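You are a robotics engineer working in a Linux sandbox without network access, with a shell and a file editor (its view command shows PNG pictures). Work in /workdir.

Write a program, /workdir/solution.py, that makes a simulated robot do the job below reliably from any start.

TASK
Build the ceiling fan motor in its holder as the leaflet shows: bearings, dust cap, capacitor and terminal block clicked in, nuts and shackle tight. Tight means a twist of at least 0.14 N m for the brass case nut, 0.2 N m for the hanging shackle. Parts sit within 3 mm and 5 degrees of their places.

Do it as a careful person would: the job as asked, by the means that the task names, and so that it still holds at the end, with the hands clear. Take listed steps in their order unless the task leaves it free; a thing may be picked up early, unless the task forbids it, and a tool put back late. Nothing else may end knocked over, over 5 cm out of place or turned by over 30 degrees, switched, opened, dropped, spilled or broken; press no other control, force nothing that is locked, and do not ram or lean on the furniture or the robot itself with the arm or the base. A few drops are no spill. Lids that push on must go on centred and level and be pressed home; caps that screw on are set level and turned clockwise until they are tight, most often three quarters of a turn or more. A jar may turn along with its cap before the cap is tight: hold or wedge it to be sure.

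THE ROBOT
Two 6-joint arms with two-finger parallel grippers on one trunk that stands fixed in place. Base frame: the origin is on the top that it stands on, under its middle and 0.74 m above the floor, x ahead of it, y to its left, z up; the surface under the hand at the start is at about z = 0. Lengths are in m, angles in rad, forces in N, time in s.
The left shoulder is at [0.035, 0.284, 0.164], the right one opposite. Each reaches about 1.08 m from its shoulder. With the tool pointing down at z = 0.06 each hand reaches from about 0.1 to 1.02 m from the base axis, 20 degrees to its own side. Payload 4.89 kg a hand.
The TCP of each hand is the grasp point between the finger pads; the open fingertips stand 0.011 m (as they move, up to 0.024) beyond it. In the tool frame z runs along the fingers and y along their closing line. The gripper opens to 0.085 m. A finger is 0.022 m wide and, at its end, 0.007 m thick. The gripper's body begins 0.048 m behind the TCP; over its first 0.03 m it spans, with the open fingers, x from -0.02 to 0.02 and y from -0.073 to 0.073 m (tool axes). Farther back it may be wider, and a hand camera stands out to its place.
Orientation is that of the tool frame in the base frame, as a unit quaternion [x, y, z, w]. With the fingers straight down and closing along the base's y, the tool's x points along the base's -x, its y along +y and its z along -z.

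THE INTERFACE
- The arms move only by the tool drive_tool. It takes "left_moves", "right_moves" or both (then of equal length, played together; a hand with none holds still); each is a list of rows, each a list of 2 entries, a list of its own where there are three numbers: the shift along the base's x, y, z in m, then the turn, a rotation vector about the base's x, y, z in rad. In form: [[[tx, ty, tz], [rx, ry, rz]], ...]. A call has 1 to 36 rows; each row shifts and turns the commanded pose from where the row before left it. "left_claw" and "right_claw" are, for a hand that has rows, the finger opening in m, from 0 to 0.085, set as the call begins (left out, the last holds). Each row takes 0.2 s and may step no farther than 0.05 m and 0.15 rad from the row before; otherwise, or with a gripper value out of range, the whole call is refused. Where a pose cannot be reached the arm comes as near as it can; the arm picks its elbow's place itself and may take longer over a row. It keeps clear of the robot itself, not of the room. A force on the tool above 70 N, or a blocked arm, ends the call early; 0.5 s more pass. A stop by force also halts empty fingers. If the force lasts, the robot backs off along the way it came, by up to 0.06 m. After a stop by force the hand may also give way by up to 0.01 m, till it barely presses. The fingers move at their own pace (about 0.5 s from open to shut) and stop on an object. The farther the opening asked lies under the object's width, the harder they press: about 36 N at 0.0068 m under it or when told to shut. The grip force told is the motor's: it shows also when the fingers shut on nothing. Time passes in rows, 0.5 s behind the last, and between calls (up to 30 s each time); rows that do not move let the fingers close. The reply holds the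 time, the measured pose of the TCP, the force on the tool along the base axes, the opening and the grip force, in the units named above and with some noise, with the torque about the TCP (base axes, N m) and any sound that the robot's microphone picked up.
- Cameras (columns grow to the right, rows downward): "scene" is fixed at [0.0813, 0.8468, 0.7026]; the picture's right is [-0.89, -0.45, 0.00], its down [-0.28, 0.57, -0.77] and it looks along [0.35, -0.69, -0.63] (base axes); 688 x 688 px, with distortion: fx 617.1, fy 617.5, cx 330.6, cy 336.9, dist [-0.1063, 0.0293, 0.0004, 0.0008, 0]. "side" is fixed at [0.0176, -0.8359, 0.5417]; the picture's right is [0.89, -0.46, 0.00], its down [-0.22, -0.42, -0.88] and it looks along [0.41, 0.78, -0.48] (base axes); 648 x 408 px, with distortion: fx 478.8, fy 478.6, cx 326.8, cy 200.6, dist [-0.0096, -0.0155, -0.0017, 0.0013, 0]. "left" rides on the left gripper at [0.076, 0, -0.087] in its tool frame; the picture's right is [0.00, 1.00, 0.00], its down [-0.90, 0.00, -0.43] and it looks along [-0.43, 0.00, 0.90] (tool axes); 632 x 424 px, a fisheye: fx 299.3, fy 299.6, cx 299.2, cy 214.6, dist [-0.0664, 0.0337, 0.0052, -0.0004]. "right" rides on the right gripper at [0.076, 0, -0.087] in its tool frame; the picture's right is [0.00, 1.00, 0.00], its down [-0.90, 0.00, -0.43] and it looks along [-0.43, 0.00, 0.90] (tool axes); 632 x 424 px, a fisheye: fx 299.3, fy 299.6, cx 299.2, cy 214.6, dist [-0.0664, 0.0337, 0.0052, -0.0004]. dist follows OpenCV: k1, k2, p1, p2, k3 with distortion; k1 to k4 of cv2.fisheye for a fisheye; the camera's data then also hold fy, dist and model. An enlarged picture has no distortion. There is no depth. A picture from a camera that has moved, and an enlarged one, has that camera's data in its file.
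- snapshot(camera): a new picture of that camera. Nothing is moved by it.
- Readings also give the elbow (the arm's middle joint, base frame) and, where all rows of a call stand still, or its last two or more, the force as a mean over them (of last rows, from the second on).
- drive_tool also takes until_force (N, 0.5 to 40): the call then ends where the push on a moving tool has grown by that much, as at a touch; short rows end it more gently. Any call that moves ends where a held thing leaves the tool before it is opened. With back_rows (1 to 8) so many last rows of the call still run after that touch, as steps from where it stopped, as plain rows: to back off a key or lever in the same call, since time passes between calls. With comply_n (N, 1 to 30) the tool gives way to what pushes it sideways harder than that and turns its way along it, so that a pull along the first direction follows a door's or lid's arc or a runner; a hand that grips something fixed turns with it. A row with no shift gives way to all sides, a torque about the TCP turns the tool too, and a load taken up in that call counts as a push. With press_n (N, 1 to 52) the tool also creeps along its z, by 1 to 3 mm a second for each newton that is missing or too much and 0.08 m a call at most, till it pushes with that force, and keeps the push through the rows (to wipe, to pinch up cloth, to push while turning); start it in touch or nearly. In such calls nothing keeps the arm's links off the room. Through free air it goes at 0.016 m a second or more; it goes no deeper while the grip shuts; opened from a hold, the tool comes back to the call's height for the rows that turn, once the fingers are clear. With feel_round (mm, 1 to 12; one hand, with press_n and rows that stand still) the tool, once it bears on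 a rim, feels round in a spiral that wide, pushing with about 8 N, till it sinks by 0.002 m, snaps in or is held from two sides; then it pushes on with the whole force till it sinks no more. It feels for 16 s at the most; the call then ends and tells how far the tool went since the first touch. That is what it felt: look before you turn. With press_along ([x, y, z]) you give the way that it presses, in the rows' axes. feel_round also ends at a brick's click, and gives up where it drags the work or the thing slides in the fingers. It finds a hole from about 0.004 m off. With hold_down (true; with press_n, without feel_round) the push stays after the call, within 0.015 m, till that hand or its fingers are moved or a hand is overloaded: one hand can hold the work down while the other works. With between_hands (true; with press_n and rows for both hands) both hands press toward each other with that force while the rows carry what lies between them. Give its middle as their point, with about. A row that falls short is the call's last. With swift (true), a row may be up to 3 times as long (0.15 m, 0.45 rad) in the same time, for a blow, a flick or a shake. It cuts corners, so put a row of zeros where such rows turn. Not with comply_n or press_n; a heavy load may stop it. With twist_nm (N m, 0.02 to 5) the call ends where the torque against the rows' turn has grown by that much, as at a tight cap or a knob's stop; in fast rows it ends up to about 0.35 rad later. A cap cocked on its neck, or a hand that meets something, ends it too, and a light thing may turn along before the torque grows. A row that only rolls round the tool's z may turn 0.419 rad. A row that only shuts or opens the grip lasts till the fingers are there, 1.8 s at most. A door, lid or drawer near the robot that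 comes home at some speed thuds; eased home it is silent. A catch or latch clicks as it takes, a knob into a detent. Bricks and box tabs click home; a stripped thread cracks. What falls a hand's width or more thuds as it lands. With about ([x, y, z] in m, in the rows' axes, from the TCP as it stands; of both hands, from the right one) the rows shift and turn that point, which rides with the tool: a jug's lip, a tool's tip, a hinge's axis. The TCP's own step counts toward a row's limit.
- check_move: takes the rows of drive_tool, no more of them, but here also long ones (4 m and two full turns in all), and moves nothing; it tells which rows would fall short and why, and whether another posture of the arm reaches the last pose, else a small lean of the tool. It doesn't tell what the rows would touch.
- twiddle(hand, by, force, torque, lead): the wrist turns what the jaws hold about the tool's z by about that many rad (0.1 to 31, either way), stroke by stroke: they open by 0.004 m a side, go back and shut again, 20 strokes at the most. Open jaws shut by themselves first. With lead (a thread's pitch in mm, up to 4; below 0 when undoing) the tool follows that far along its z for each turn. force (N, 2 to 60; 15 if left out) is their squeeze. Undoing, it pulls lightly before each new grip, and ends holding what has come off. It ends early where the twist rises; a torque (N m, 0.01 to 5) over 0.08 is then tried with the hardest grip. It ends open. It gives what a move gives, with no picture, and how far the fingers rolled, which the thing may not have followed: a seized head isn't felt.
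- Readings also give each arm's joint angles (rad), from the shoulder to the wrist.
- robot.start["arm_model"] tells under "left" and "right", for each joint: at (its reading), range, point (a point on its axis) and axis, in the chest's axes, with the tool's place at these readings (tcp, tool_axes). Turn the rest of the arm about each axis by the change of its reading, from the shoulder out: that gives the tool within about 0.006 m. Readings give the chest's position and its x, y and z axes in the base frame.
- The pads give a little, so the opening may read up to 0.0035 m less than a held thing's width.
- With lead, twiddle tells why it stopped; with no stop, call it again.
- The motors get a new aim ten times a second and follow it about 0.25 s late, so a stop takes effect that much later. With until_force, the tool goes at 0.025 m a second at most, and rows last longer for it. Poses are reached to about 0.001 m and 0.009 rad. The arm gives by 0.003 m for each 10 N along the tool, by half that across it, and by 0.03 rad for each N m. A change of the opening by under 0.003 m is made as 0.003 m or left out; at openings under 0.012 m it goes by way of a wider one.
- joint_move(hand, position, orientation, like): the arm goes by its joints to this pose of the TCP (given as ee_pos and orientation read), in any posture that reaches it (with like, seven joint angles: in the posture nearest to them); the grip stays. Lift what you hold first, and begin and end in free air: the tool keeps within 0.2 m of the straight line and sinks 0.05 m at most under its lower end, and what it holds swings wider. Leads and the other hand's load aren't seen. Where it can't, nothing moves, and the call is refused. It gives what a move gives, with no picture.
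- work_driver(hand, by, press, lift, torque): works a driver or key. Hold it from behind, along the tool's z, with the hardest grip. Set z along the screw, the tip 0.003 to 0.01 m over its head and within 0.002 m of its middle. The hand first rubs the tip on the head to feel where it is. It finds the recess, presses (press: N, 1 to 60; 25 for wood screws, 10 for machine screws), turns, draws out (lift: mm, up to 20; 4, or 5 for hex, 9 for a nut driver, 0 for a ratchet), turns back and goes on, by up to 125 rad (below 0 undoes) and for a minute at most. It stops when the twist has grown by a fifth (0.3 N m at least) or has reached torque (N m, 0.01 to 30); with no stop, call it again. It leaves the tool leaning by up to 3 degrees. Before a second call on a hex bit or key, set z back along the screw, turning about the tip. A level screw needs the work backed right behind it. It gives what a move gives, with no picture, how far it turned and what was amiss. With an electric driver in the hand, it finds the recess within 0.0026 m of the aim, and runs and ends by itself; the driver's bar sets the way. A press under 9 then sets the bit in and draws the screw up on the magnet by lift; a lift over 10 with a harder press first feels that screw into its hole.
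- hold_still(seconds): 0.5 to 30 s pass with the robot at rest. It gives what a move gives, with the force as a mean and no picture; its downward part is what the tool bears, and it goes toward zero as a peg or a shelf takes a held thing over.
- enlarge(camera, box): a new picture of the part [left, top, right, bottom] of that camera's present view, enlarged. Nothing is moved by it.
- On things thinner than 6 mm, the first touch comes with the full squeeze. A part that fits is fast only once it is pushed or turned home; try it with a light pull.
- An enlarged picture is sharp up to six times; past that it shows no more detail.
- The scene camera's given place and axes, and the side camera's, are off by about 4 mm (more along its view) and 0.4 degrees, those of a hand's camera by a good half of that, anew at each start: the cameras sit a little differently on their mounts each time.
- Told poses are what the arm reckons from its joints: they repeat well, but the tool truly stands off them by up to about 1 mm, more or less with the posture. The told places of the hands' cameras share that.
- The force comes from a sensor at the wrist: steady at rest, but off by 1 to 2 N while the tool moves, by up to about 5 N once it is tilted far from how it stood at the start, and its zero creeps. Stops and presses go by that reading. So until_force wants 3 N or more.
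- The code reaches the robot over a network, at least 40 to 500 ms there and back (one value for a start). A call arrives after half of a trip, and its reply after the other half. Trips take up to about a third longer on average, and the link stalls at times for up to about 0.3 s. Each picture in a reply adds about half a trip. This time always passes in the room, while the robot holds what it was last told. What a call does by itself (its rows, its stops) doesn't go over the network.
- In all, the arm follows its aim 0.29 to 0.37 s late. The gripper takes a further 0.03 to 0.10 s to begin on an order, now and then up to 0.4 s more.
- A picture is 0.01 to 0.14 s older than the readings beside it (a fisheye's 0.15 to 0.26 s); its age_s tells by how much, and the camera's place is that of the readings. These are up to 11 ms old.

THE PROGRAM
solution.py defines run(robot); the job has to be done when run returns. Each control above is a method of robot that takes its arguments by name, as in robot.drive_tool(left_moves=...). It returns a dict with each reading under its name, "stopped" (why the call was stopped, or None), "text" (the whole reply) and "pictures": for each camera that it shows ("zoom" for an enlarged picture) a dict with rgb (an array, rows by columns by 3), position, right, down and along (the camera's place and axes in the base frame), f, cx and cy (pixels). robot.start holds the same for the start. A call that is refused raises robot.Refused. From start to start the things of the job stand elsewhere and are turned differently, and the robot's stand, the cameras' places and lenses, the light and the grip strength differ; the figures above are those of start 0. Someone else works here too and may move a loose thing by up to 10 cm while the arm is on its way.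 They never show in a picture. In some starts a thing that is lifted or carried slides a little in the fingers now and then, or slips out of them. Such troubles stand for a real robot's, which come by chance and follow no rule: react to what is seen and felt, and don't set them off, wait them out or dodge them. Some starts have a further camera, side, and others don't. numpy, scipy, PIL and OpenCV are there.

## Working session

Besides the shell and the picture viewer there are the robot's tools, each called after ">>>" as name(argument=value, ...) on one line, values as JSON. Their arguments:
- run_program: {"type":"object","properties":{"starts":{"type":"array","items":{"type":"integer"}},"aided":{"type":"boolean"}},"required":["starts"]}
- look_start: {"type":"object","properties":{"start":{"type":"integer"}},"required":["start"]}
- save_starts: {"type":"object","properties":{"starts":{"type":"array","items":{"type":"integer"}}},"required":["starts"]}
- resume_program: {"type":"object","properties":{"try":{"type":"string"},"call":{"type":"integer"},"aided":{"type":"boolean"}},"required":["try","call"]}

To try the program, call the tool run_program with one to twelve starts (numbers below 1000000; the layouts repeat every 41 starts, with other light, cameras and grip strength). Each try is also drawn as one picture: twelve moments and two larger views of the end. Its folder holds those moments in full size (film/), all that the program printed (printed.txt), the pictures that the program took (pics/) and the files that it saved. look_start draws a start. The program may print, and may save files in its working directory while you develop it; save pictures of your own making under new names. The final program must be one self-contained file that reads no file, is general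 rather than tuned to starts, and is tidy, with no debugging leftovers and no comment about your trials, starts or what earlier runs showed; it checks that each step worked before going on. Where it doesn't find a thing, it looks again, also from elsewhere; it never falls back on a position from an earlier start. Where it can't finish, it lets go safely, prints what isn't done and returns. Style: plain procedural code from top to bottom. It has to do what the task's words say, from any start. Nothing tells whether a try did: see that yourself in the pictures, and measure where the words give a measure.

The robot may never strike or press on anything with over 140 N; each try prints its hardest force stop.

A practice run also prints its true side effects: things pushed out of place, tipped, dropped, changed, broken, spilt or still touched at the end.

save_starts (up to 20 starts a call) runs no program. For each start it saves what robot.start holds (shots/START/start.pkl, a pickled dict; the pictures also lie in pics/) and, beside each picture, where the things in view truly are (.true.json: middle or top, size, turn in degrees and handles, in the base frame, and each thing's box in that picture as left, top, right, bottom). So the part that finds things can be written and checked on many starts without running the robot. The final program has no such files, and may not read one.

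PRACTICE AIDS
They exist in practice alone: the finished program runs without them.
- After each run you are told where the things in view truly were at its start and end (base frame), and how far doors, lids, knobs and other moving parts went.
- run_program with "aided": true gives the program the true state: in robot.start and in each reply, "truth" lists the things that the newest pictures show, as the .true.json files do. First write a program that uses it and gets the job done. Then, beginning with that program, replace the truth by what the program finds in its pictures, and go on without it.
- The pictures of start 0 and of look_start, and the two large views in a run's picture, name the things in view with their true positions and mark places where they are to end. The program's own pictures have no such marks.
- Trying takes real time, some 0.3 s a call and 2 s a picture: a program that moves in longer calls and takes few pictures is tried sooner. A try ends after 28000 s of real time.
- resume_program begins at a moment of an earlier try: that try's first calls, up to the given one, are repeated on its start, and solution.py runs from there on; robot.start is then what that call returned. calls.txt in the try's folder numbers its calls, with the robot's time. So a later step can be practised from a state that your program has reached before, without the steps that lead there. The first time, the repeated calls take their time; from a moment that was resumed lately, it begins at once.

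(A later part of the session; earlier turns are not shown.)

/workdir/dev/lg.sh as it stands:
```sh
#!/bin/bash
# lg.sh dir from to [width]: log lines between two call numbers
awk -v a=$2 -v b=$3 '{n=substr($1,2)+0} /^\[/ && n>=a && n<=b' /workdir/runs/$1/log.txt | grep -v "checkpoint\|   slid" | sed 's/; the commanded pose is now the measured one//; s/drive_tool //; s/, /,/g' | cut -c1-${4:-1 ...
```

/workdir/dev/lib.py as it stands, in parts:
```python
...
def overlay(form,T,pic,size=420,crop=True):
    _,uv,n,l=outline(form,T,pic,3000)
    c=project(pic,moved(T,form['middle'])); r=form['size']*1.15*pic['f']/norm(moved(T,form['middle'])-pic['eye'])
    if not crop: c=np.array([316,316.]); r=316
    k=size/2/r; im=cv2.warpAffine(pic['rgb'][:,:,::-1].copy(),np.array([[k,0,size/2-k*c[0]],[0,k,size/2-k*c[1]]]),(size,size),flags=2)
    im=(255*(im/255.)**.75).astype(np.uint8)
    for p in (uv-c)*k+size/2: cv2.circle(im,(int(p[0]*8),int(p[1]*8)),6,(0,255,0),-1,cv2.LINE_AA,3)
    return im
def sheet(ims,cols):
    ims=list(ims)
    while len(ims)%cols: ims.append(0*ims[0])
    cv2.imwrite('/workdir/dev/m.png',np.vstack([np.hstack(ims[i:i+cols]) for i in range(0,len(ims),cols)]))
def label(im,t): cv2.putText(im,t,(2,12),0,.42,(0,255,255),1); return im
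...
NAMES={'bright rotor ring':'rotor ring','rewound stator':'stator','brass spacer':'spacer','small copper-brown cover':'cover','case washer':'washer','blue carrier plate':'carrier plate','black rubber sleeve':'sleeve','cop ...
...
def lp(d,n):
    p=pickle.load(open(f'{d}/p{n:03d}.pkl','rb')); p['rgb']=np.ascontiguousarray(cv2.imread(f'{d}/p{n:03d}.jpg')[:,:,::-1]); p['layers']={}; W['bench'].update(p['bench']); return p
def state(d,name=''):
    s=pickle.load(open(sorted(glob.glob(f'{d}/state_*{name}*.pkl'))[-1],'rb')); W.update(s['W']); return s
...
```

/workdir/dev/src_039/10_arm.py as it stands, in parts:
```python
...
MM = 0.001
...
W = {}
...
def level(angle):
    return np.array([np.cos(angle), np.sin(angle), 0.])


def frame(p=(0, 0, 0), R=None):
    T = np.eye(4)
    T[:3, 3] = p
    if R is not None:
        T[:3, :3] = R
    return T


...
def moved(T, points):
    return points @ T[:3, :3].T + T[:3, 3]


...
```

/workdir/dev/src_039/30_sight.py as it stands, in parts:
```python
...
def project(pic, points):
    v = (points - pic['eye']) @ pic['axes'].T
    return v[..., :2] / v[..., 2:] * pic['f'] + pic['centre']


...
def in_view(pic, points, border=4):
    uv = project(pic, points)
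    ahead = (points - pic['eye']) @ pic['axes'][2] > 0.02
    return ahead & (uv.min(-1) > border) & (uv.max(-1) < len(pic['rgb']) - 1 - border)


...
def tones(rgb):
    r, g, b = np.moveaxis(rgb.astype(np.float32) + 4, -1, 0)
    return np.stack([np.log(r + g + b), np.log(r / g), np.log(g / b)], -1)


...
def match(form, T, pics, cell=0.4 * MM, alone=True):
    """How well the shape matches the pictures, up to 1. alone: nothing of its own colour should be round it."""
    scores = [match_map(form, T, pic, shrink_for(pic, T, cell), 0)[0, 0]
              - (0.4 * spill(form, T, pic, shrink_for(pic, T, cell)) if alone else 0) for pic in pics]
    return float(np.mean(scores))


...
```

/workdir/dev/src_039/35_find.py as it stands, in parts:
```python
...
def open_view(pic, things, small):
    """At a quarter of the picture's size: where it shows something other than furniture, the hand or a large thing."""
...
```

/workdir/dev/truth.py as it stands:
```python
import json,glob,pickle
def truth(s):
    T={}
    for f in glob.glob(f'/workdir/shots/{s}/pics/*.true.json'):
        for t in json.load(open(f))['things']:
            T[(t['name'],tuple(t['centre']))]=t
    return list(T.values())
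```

```bash
cd /workdir && grep "unfitted\|GAVE" runs/036_start3/log.txt | cut -c1-150; dev/lg.sh 036_start12 815 835 170 | cut -c1-170; cat > dev/t30.py <<'EOF'
exec(open('/workdir/dev/lib.py').read())
import resource
s=int(sys.argv[1]); d=f'/workdir/runs/039_start{s}'; st=state(d,'survey'); n=st['n']
pics=[lp(d,i) for i in range(n-7,n+1)]
W['bench']=st['W']['bench']
ims=[]
for t in truth(s):
    if 'bearing' in t['name']:
        c=np.array(t['centre']); kind=NAMES[t['name']]
        for p in pics:
            if in_view(p,c):
                T=frame(c*(1,1,0)); ims.append(label(overlay(SH[kind],T,p,200),f"{p['name']} {match(SH[kind],T,[p],.6*MM):.2f}"))
                uv=project(p,moved(T,np.array([level(a)*.012+(0,0,.0105) for a in np.arange(8)*.785]))).astype(int).clip(0,631)
                print(kind,p['name'],p['hand'],np.round(np.median(tones(p['rgb'])[uv[:,1],uv[:,0]],0)-W['bench'][p['hand']],2),np.round(W['bench'][p['hand']],2),'mask',open_view(p,W['things'],True)[uv[:,1]//4,uv[:,0]//4].mean())
sheet(ims,6)
EOF
python3 dev/t30.py 5; cp dev/m.png /tmp/m5.png; python3 dev/t30.py 10; python3 -c "
import cv2,numpy as np
cv2.imwrite('/workdir/dev/m.png',np.vstack([cv2.imread('/tmp/m5.png'),cv2.imread('/workdir/dev/m.png')]))"; sed -n 1,75p src/30_sight.py
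```

```text
[636 1515s] GAVE UP dust cap the place for the dust cap cannot be made out
[930 2194s] unfitted ['dust cap']
[816 1969s] hover capacitor p203 0.84 0.63 search [-2.0,0.5,0.0] fit [-0.9,0.3,0.3] [0.0,0.3,0.2]
[818 1974s] gripped [0.1,0.4,-0.4] width 24.8 25.2 43.9 [-0.3 -0.6  0.4]
[821 1983s] in hand p204 0.53 0.57 1 [0.4,-0.2,0.2] [0.1,-0.0,-0.1]
[823 1988s] slid to 8.9 [-0.3  0.3  1.8]
[824 1990s] slid to 8.9 [-0.9 -0.3  2.1]
[825 1992s] press lean 22.9 2.0
[828 1996s]    {'left_claw': 0.014} -> ['heard: pop'] [347.8,-23.9,176.4] F [2.8,9.5,1.6] M [0.24,0.1,0.15] w 0.0157
[829 1998s] press touch 12.3
[830 2001s]    {'press_n': 32,'press_along': [0,0,-1]} -> [] [348.5,-24.1,165.4] F [1.7,13.1,31.5] M [-0.02,0.07,0.19] w 0.0176
[830 2001s] pressed [3.0,3.0,3.8]
[833 2006s] height after press 4.9 False
[833 2006s] press lean 22.9 2.0
red bearing p015 left [ 0.15  0.46 -0.19] [5.85 0.26 0.3 ] mask 0.5
red bearing p019 right [ 0.2   0.54 -0.19] [5.73 0.27 0.29] mask 0.0
red bearing p020 right [ 0.09  0.59 -0.21] [5.73 0.27 0.29] mask 1.0
red bearing p022 right [ 0.06  0.7  -0.18] [5.73 0.27 0.29] mask 1.0
blue bearing p022 right [ 0.29 -0.39 -0.64] [5.73 0.27 0.29] mask 1.0
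red bearing p021 right [ 0.55  0.11 -0.22] [5.87 0.2  0.26] mask 1.0
red bearing p022 right [ 0.24  0.4  -0.17] [5.87 0.2  0.26] mask 0.125
blue bearing p020 right [ 0.02 -0.4  -0.67] [5.87 0.2  0.26] mask 1.0
blue bearing p021 right [ 0.03 -0.46 -0.71] [5.87 0.2  0.26] mask 1.0


# ---------------------------------------------------------------- pictures and matching shapes to them

def project(pic, points):
    v = (points - pic['eye']) @ pic['axes'].T
    return v[..., :2] / v[..., 2:] * pic['f'] + pic['centre']


def ray_at(pic, uv):
    return unit(np.r_[(np.asarray(uv) - pic['centre']) / pic['f'], 1] @ pic['axes'])


def on_level(pic, uv, z):
    ray = ray_at(pic, uv)
    return pic['eye'] + ray * (z - pic['eye'][2]) / ray[2]


def in_view(pic, points, border=4):
    uv = project(pic, points)
    ahead = (points - pic['eye']) @ pic['axes'][2] > 0.02
    return ahead & (uv.min(-1) > border) & (uv.max(-1) < len(pic['rgb']) - 1 - border)


def hidden(eye, points, faces):
    """Which points lie behind one of the faces, seen from the eye."""
    corners = (faces - eye).astype(np.float32)
    normals = np.cross(corners[:, 2] - corners[:, 0], corners[:, 3] - corners[:, 1])
    front = (normals * corners[:, 0]).sum(1) < 0
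    corners, normals = corners[front], normals[front]
    rays = ((points - eye) * (1 - 0.0006 / norm(points - eye))[:, None]).astype(np.float32)
    hit = rays @ normals.T < (normals * corners[:, 0]).sum(1)
    for i in range(4):
        hit &= rays @ np.cross(corners[:, i], corners[:, i - 1] - corners[:, i]).T >= 0
    return hit.any(1)


def seen(form, T, pic, points):
    """Which of a shape's points (in its own frame) the picture shows."""
    world = moved(T, points)
    good = in_view(pic, world)
    good[good] = ~hidden(moved(inverse(T), pic['eye']), points[good], form['faces'])
    for screen in pic['screens']:
        good[good] = ~hidden(pic['eye'], world[good], screen)
    return good


def thinned(rows, most):
    return rows if len(rows) <= most else rows[(np.arange(most) * 0.618034 % 1 * len(rows)).astype(int)]


def outline(form, T, pic, most=900):
    """The shape's edges in the picture: their points, pixels, normals in the picture and lengths."""
    e = form['edges']
    to_eye = moved(inverse(T), pic['eye']) - e[:, :3]
    one, two = (e[:, 6:9] * to_eye).sum(1) > 0, (e[:, 9:12] * to_eye).sum(1) > 0
    e = thinned(e[(one != two) | (one & (e[:, 12] > 0))], most)
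    e = e[seen(form, T, pic, e[:, :3])]
    points = moved(T, e[:, :3])
    uv = project(pic, points)
    along = project(pic, points + e[:, 3:6] @ T[:3, :3].T * MM) - uv
    return points, uv, unit(along)[:, ::-1] * [1, -1], norm(along) * e[:, 13]


def painted(form, T, pic, most=300):
    """The shape's painted skin in the picture: pixels, paints and areas."""
    s = form['skin']
    facing = (s[:, 3:6] * unit(moved(inverse(T), pic['eye']) - s[:, :3])).sum(1)
    s = thinned(np.c_[s, facing][(facing > 0.1) & (s[:, 7] > 0)], most)
    s = s[seen(form, T, pic, s[:, :3])]
    return project(pic, moved(T, s[:, :3])), s[:, 7].astype(int), s[:, 6] * s[:, 8]


def tones(rgb):
    r, g, b = np.moveaxis(rgb.astype(np.float32) + 4, -1, 0)
```

View /workdir/dev/m.png

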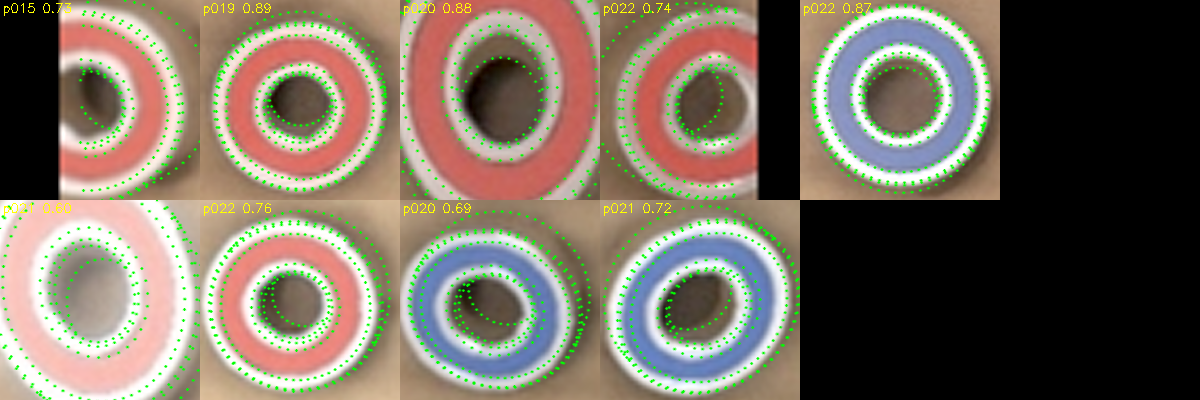

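```bash
cd /workdir && sed -n 75,219p src/30_sight.py; grep -h "found again\|things" runs/039_start5/log.txt runs/039_start10/log.txt | cut -c1-900
```

```text
    r, g, b = np.moveaxis(rgb.astype(np.float32) + 4, -1, 0)
    return np.stack([np.log(r + g + b), np.log(r / g), np.log(g / b)], -1)


def paint_map(tone, paint):
    """How well each pixel's tone matches a paint, from 0 to 1."""
    out = np.ones(tone.shape[:-1], np.float32)
    for i, ((low, high), soft) in enumerate(zip(PAINTS[paint], (0.3, 0.08, 0.1))):
        out *= np.clip(np.minimum(tone[..., i] - low, high - tone[..., i]) / soft + 0.5, 0, 1)
    return out


def layer(pic, shrink, name):
    """A map made from the picture at 1/shrink of its size: a paint's share, or the edges' doubled direction."""
    if (shrink, name) not in pic['layers']:
        small = cv2.resize(pic['rgb'].astype(np.float32), None, fx=1 / shrink, fy=1 / shrink, interpolation=cv2.INTER_AREA)
        if name == 'edges':
            soft = cv2.GaussianBlur(np.sqrt(small + 4), (0, 0), 0.7)
            gx, gy = cv2.Sobel(soft, -1, 1, 0) / 8, cv2.Sobel(soft, -1, 0, 1) / 8
            xx, xy, yy = (gx * gx).sum(2), (gx * gy).sum(2), (gy * gy).sum(2)
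            out = np.dstack([xx - yy, 2 * xy]) / (xx + yy + 0.06 + 0.12 * np.sqrt(xx + yy))[..., None]
        else:
            out = paint_map(tones(cv2.GaussianBlur(small, (0, 0), 0.7)) - W['bench'][pic['hand']], name)[..., None]
        pic['layers'][shrink, name] = np.pad(out, ((64, 64), (64, 64), (0, 0)))
    return pic['layers'][shrink, name]


def slide_sum(image, uv, weights, shrink, reach):
    """The weighted sum of a layer at the pixels, for every shift of them up to reach."""
    u, v = np.round((uv + 0.5) / shrink - 0.5).astype(int).T + 64 - reach
    windows = np.lib.stride_tricks.sliding_window_view(image, (2 * reach + 1,) * 2, (0, 1))
    return np.tensordot(weights.astype(np.float32), windows[v, u], 2)


def match_map(form, T, pic, shrink, reach):
    """How well the shape matches the picture, by edges and by paint, for every shift of it up to reach."""
    _, uv, n, length = outline(form, T, pic, 500)
    if len(uv) < 20:
        return np.zeros((2 * reach + 1,) * 2)
    doubled = np.c_[n[:, 0] ** 2 - n[:, 1] ** 2, 2 * n[:, 0] * n[:, 1]] * (length / length.sum())[:, None]
    score = slide_sum(layer(pic, shrink, 'edges'), uv, doubled, shrink, reach)
    uv, paint, area = painted(form, T, pic)
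    if len(uv) < 5:
        return score
    for i in set(paint):
        weights = area[paint == i, None] / area.sum()
        score += 0.7 * slide_sum(layer(pic, shrink, list(PAINTS)[i]), uv[paint == i], weights, shrink, reach)
    return score / 1.7


def shrink_for(pic, T, cell):
    return max(1, int(round(cell * pic['f'] / norm(T[:3, 3] - pic['eye']))))


def spill(form, T, pic, shrink):
    """How much of the shape's main paint the picture shows just outside its outline."""
    points, uv, n, length = outline(form, T, pic, 150)
    side = np.c_[n, np.zeros(len(n))] @ pic['axes'] * 2.2 * MM
    beside = np.vstack([points + side, points - side])
    behind = moved(inverse(T), beside + unit(beside - pic['eye']) * 2 * form['size'])
    free = in_view(pic, beside) & ~hidden(moved(inverse(T), pic['eye']), behind, form['faces'])
    if free.sum() < 5 or form['paint'] in ('any', 'wood'):
        return 0.
    weights = np.tile(length, 2)[free, None]
    return slide_sum(layer(pic, shrink, form['paint']), project(pic, beside[free]), weights / weights.sum(), shrink, 0)[0, 0]


def match(form, T, pics, cell=0.4 * MM, alone=True):
    """How well the shape matches the pictures, up to 1. alone: nothing of its own colour should be round it."""
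    scores = [match_map(form, T, pic, shrink_for(pic, T, cell), 0)[0, 0]
              - (0.4 * spill(form, T, pic, shrink_for(pic, T, cell)) if alone else 0) for pic in pics]
    return float(np.mean(scores))


def evidence(form, T, pics):
    """The match, beyond what chance gives, weighted by how much of the shape's outline it rests on."""
    return (match(form, T, pics) - 0.2) * sum(outline(form, T, pic, 9000)[3].sum() for pic in pics)


def search(form, poses, pics, reach, cell=0.6 * MM, rises=(0,)):
    """Each pose slid sideways, and by one of the rises, to where it matches best: (score, pose), the best first."""
    middle = np.mean([moved(T, form['middle']) for T in poses], 0)
    across = np.arange(-int(reach / cell), int(reach / cell) + 1) * cell
    shifts = np.stack(np.meshgrid(across, across, rises), -1).reshape(-1, 3)
    maps = []
    for pic in pics:
        shrink = shrink_for(pic, frame(middle), cell)
        uv = np.clip(np.round((project(pic, middle + shifts) - project(pic, middle)) / shrink), -62, 62).astype(int)
        maps.append((pic, shrink, np.abs(uv).max(), uv + np.abs(uv).max()))
    found = []
    for T in poses:
        score = np.mean([match_map(form, T, pic, shrink, cells)[uv[:, 1], uv[:, 0]] for pic, shrink, cells, uv in maps], 0)
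        found.append((float(score.max()), shifted(T, shifts[score.argmax()])))
    return sorted(found, key=lambda item: -item[0])


def edge_offsets(form, T, pic, reach):
    """For the shape's edge points: which way and how far (m) the picture's nearest edge lies, and a weight."""
    points, uv, n, length = outline(form, T, pic)
    if len(points) < 20:
        return np.zeros((0, 3)), np.zeros((0, 3)), np.zeros(0), np.zeros(0)
    scale = pic['f'] / np.median((points - pic['eye']) @ pic['axes'][2])
    sigma = max(reach * scale, 1.)
    step = max(0.5, sigma / 5)
    blur = round(max(0.7, step), 1)
    if blur not in pic['layers']:
        pic['layers'][blur] = cv2.GaussianBlur(np.sqrt(pic['rgb'].astype(np.float32) + 4), (0, 0), blur)
    d = np.arange(-14, 15) * step
    profile = 0
    for side in (-2, 0, 2):
        at = (uv[:, None] + d[:, None] * n[:, None] + side * n[:, None, ::-1] * [1, -1]).astype(np.float32)
        profile = profile + cv2.remap(pic['layers'][blur], at, None, cv2.INTER_LINEAR, borderMode=cv2.BORDER_REPLICATE)
    slope = norm(profile[:, 2:] - profile[:, :-2]) / (6 * step) * max(blur, 1)
    before, here, after, d = slope[:, :-2], slope[:, 1:-1], slope[:, 2:], d[2:-2]
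    merit = (here >= before) * (here > after) * here ** 2 / (here ** 2 + 0.06) * np.exp(-0.5 * (d / sigma) ** 2)
    i, j = np.arange(len(points)), merit.argmax(1)
    offset = d[j] + step * 0.5 * (after - before)[i, j] / np.maximum((2 * here - before - after)[i, j], 1e-6)
    v = (points - pic['eye']) @ pic['axes'].T
    way = np.c_[n, -(n * v[:, :2]).sum(1) / v[:, 2]] @ pic['axes']
    return points, way, np.clip(offset, d[0], d[-1]) * v[:, 2] / pic['f'], merit[i, j] * length / length.sum()


def robust_step(J, offset, weight, reach, prior, drift):
    """The least squares step that moves edges by their offsets, held back by a prior, with outliers faded out."""
    step = np.zeros(J.shape[1])
    for _ in range(4):
        w = weight / (1 + ((offset - J @ step) / (0.5 * reach)) ** 2) * 40 / (0.15 * MM) ** 2
        step = np.linalg.solve(J.T @ (J * w[:, None]) + prior, J.T @ (w * offset) - prior @ drift)
    return step


def fit(form, T, pics, slack, axes=np.eye(3), reaches=(1.2, 0.8, 0.5, 0.35, 0.25)):
    """The pose near T that puts the shape's edges on those of the pictures.

    slack: how far it may be from T, in mm along and degrees about the three axes."""
    both = np.kron(np.eye(2), axes)
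    prior = both @ np.diag((np.array(slack) * np.repeat([MM, np.pi / 180], 3)) ** -2.) @ both.T
    drift = np.zeros(6)
    for reach in reaches:
        middle = moved(T, form['middle'])
        points, way, offset, weight = map(np.concatenate, zip(*[edge_offsets(form, T, p, reach * MM) for p in pics]))
        step = robust_step(np.c_[way, np.cross(points - middle, way)], offset, weight, reach * MM, prior, drift)
        T = shifted(turned(T, step[3:], middle), step[:3])
        drift += step
    return T
[50 154s] things [('case', 0.8, [365.1, -119.3, 37.2]), ('holder', 0, [365.1, -119.3, 19.5]), ('cover', 0.85, [396.1, 121.1, 18.3]), ('canopy', 0.76, [167.9, 39.6, 35.2]), ('stator', 0.58, [166.9, -167.8, 81.3]), ('rotor ring', 0.88, [587.1, 284.8, 10.0]), ('carrier plate', 0.84, [242.5, 170.1, 14.0]), ('red bearing', 0.93, [327.9, -296.5, 4.9]), ('dust cap', 0.88, [331.6, -409.1, 5.8]), ('tray', 0.64, [456.5, -448.0, 10.7]), ('stand', 0.53, [445.0, -297.0, 7.2]), ('washer', 0.95, [464.3, -403.3, 19.9]), ('washer', 0.95, [454.3, -494.0, 20.9]), ('washer', 0.91, [459.7, -448.3, 20.9]), ('spacer', 0.92, [512.4, -492.7, 7.1]), ('capacitor', 0.83, [471.6, 282.6, 12.8]), ('terminal block', 0.76, [252.6, -578.9, 8.5]), ('nut', 0.76, [576.6, -478.5, 9.7]), ('sleeve', 0.73, [515.5, -561.4, 13.4]), ('nut', 0.66, [276.4, -293.1, 9.7]), ('nut', 0.64, [250.5, -406.4, 9.7]), ('shackle', 0.53, [401.0,
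[663 1847s] things [('canopy', 0.75, [167.9, 39.3, 35.1]), ('carrier plate', 0.84, [242.4, 170.2, 14.0]), ('dust cap', 0.88, [331.8, -409.2, 5.9]), ('capacitor', 0.86, [471.5, 282.1, 12.9]), ('terminal block', 0.76, [252.7, -578.9, 8.5]), ('sleeve', 0.69, [515.4, -561.4, 13.5]), ('shackle', 0.61, [395.7, 71.2, 13.1])]
[975 2750s] found again shackle 0.49 [183.4, -521.6, 13.3]
[980 2768s] found again shackle 0.27 [284.2, -30.4, 37.4]
[985 2784s] found again shackle 0.3 [92.4, -319.2, 27.4]
[987 2789s] found again shackle 0.27 [199.3, -513.4, 27.4]
[1008 2888s] found again shackle 0.29 [231.8, 333.4, 13.2]
[1014 2913s] found again shackle 0.29 [527.3, 333.2, 13.3]
[1035 2985s] things [('shackle', 0.25, [198.9, -513.7, 27.4])]
[1043 3001s] found again shackle 0.29 [92.2, -319.1, 27.4]
[1045 3005s] found again shackle 0.44 [183.4, -521.4, 13.3]
[1047 3010s] found again shackle 0.29 [559.3, -329.1, 16.2]
[1056 3040s] found again shackle 0.28 [283.7, -30.3, 37.4]
[1058 3045s] found again shackle 0.29 [199.1, -513.4, 27.4]
[1084 3149s] found again shackle 0.27 [228.1, 333.3, 13.2]
[50 175s] things [('case', 0.8, [315.1, -21.0, 37.2]), ('holder', 0, [315.1, -21.0, 19.5]), ('cover', 0.85, [354.8, 213.8, 18.6]), ('canopy', 0.79, [148.2, -31.4, 35.2]), ('stator', 0.6, [383.0, -183.4, 81.8]), ('rotor ring', 0.88, [544.5, 372.4, 9.9]), ('carrier plate', 0.71, [154.5, 186.7, 13.9]), ('dust cap', 0.67, [127.4, -155.9, 5.9]), ('tray', 0.71, [369.5, -354.5, 10.7]), ('stand', 0, [383.0, -183.5, 9.5]), ('washer', 0.96, [373.8, -309.0, 20.9]), ('washer', 0.96, [371.4, -400.4, 20.9]), ('washer', 0.93, [372.8, -354.3, 20.9]), ('spacer', 0.92, [193.9, -154.2, 6.8]), ('capacitor', 0.89, [303.6, 356.4, 12.9]), ('nut', 0.79, [286.4, -251.2, 9.7]), ('terminal block', 0.71, [252.4, -293.3, 8.5]), ('shackle',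 0.66, [454.5, -488.1, 13.2]), ('nut', 0.65, [453.3, -361.8, 9.8]), ('nut', 0.6, [144.2, -149.4, 21.8]), ('sleeve', 0.47, [563.4, -289.2, 13.6])]
[84 342s] found again red bearing 0.89 [373.5, -495.5, 5.0]
[223 720s] things [('cover', 0.86, [354.8, 213.8, 18.4]), ('canopy', 0.77, [148.2, -31.0, 35.3]), ('carrier plate', 0.73, [154.5, 186.8, 13.8]), ('dust cap', 0.66, [127.4, -155.8, 5.9]), ('washer', 0.96, [373.9, -309.0, 20.9]), ('washer', 0.95, [371.3, -400.2, 20.9]), ('washer', 0.91, [372.8, -354.2, 20.9]), ('spacer', 0.92, [193.9, -154.2, 6.8]), ('nut', 0.75, [286.6, -251.4, 9.7]), ('terminal block', 0.72, [252.4, -293.2, 8.5]), ('capacitor', 0.71, [299.2, 355.4, 12.7]), ('shackle', 0.65, [454.5, -488.1, 13.2]), ('nut', 0.65, [453.4, -361.6, 9.8]), ('nut', 0.63, [144.0, -149.1, 20.8]), ('sleeve', 0.52, [196.3, -188.3, 13.5])]
[738 2396s] found again blue bearing 0.92 [568.7, -283.5, 5.5]
```

```bash
cd /workdir; wc -l src/*.py; ls dev; cat build.sh
```

```text
   190 src/10_arm.py
   155 src/20_shapes.py
   219 src/30_sight.py
   203 src/35_find.py
   342 src/40_move.py
   318 src/50_look.py
   203 src/60_grip.py
   137 src/70_handle.py
   318 src/80_fit.py
   202 src/90_job.py
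  2287 total
base0.py
chk.pkl
common.py
e1.py
e10.py
e11.py
e12.py
e2.py
e20.py
e21.py
e3.py
e4.py
e5.py
e6.py
e7.py
e8.py
e9.py
f13.py
found0.pkl
found1.pkl
found10.pkl
found11.pkl
found12.pkl
found2.pkl
found3.pkl
found4.pkl
found5.pkl
found6.pkl
found7.pkl
found8.pkl
found9.pkl
go.py
hooks.py
hough.py
kin.py
last.sh
leaflet.png
lg.sh
lib.py
m.png
m1.py
m2.png
m2.py
m3.py
m4.py
m5.py
meas.py
mont.py
ortho.py
plot.py
q.py
show.py
sim.py
src_036
src_039
sub.py
t1.py
t10.py
t11.py
t12.py
t13.py
t14.py
t15.py
t16.py
t17.py
t18.py
t19.py
t2.py
t20.py
t21.py
t22.py
t23.py
t24.py
t25.py
t26.py
t27.py
t28.py
t29.py
t3.py
t30.py
t4.py
t5.py
t6.py
t7.py
t8.py
t9.py
truth.py
#!/bin/bash
# build.sh            -> final solution.py ; build.sh dev/x.py -> dev build with hooks and that file appended
cd /workdir
if [ -z "$1" ]; then cat src/*.py > solution.py; else cat src/*.py dev/hooks.py "$@" > solution.py; fi
python3 -m py_compile solution.py && wc -l solution.py
```

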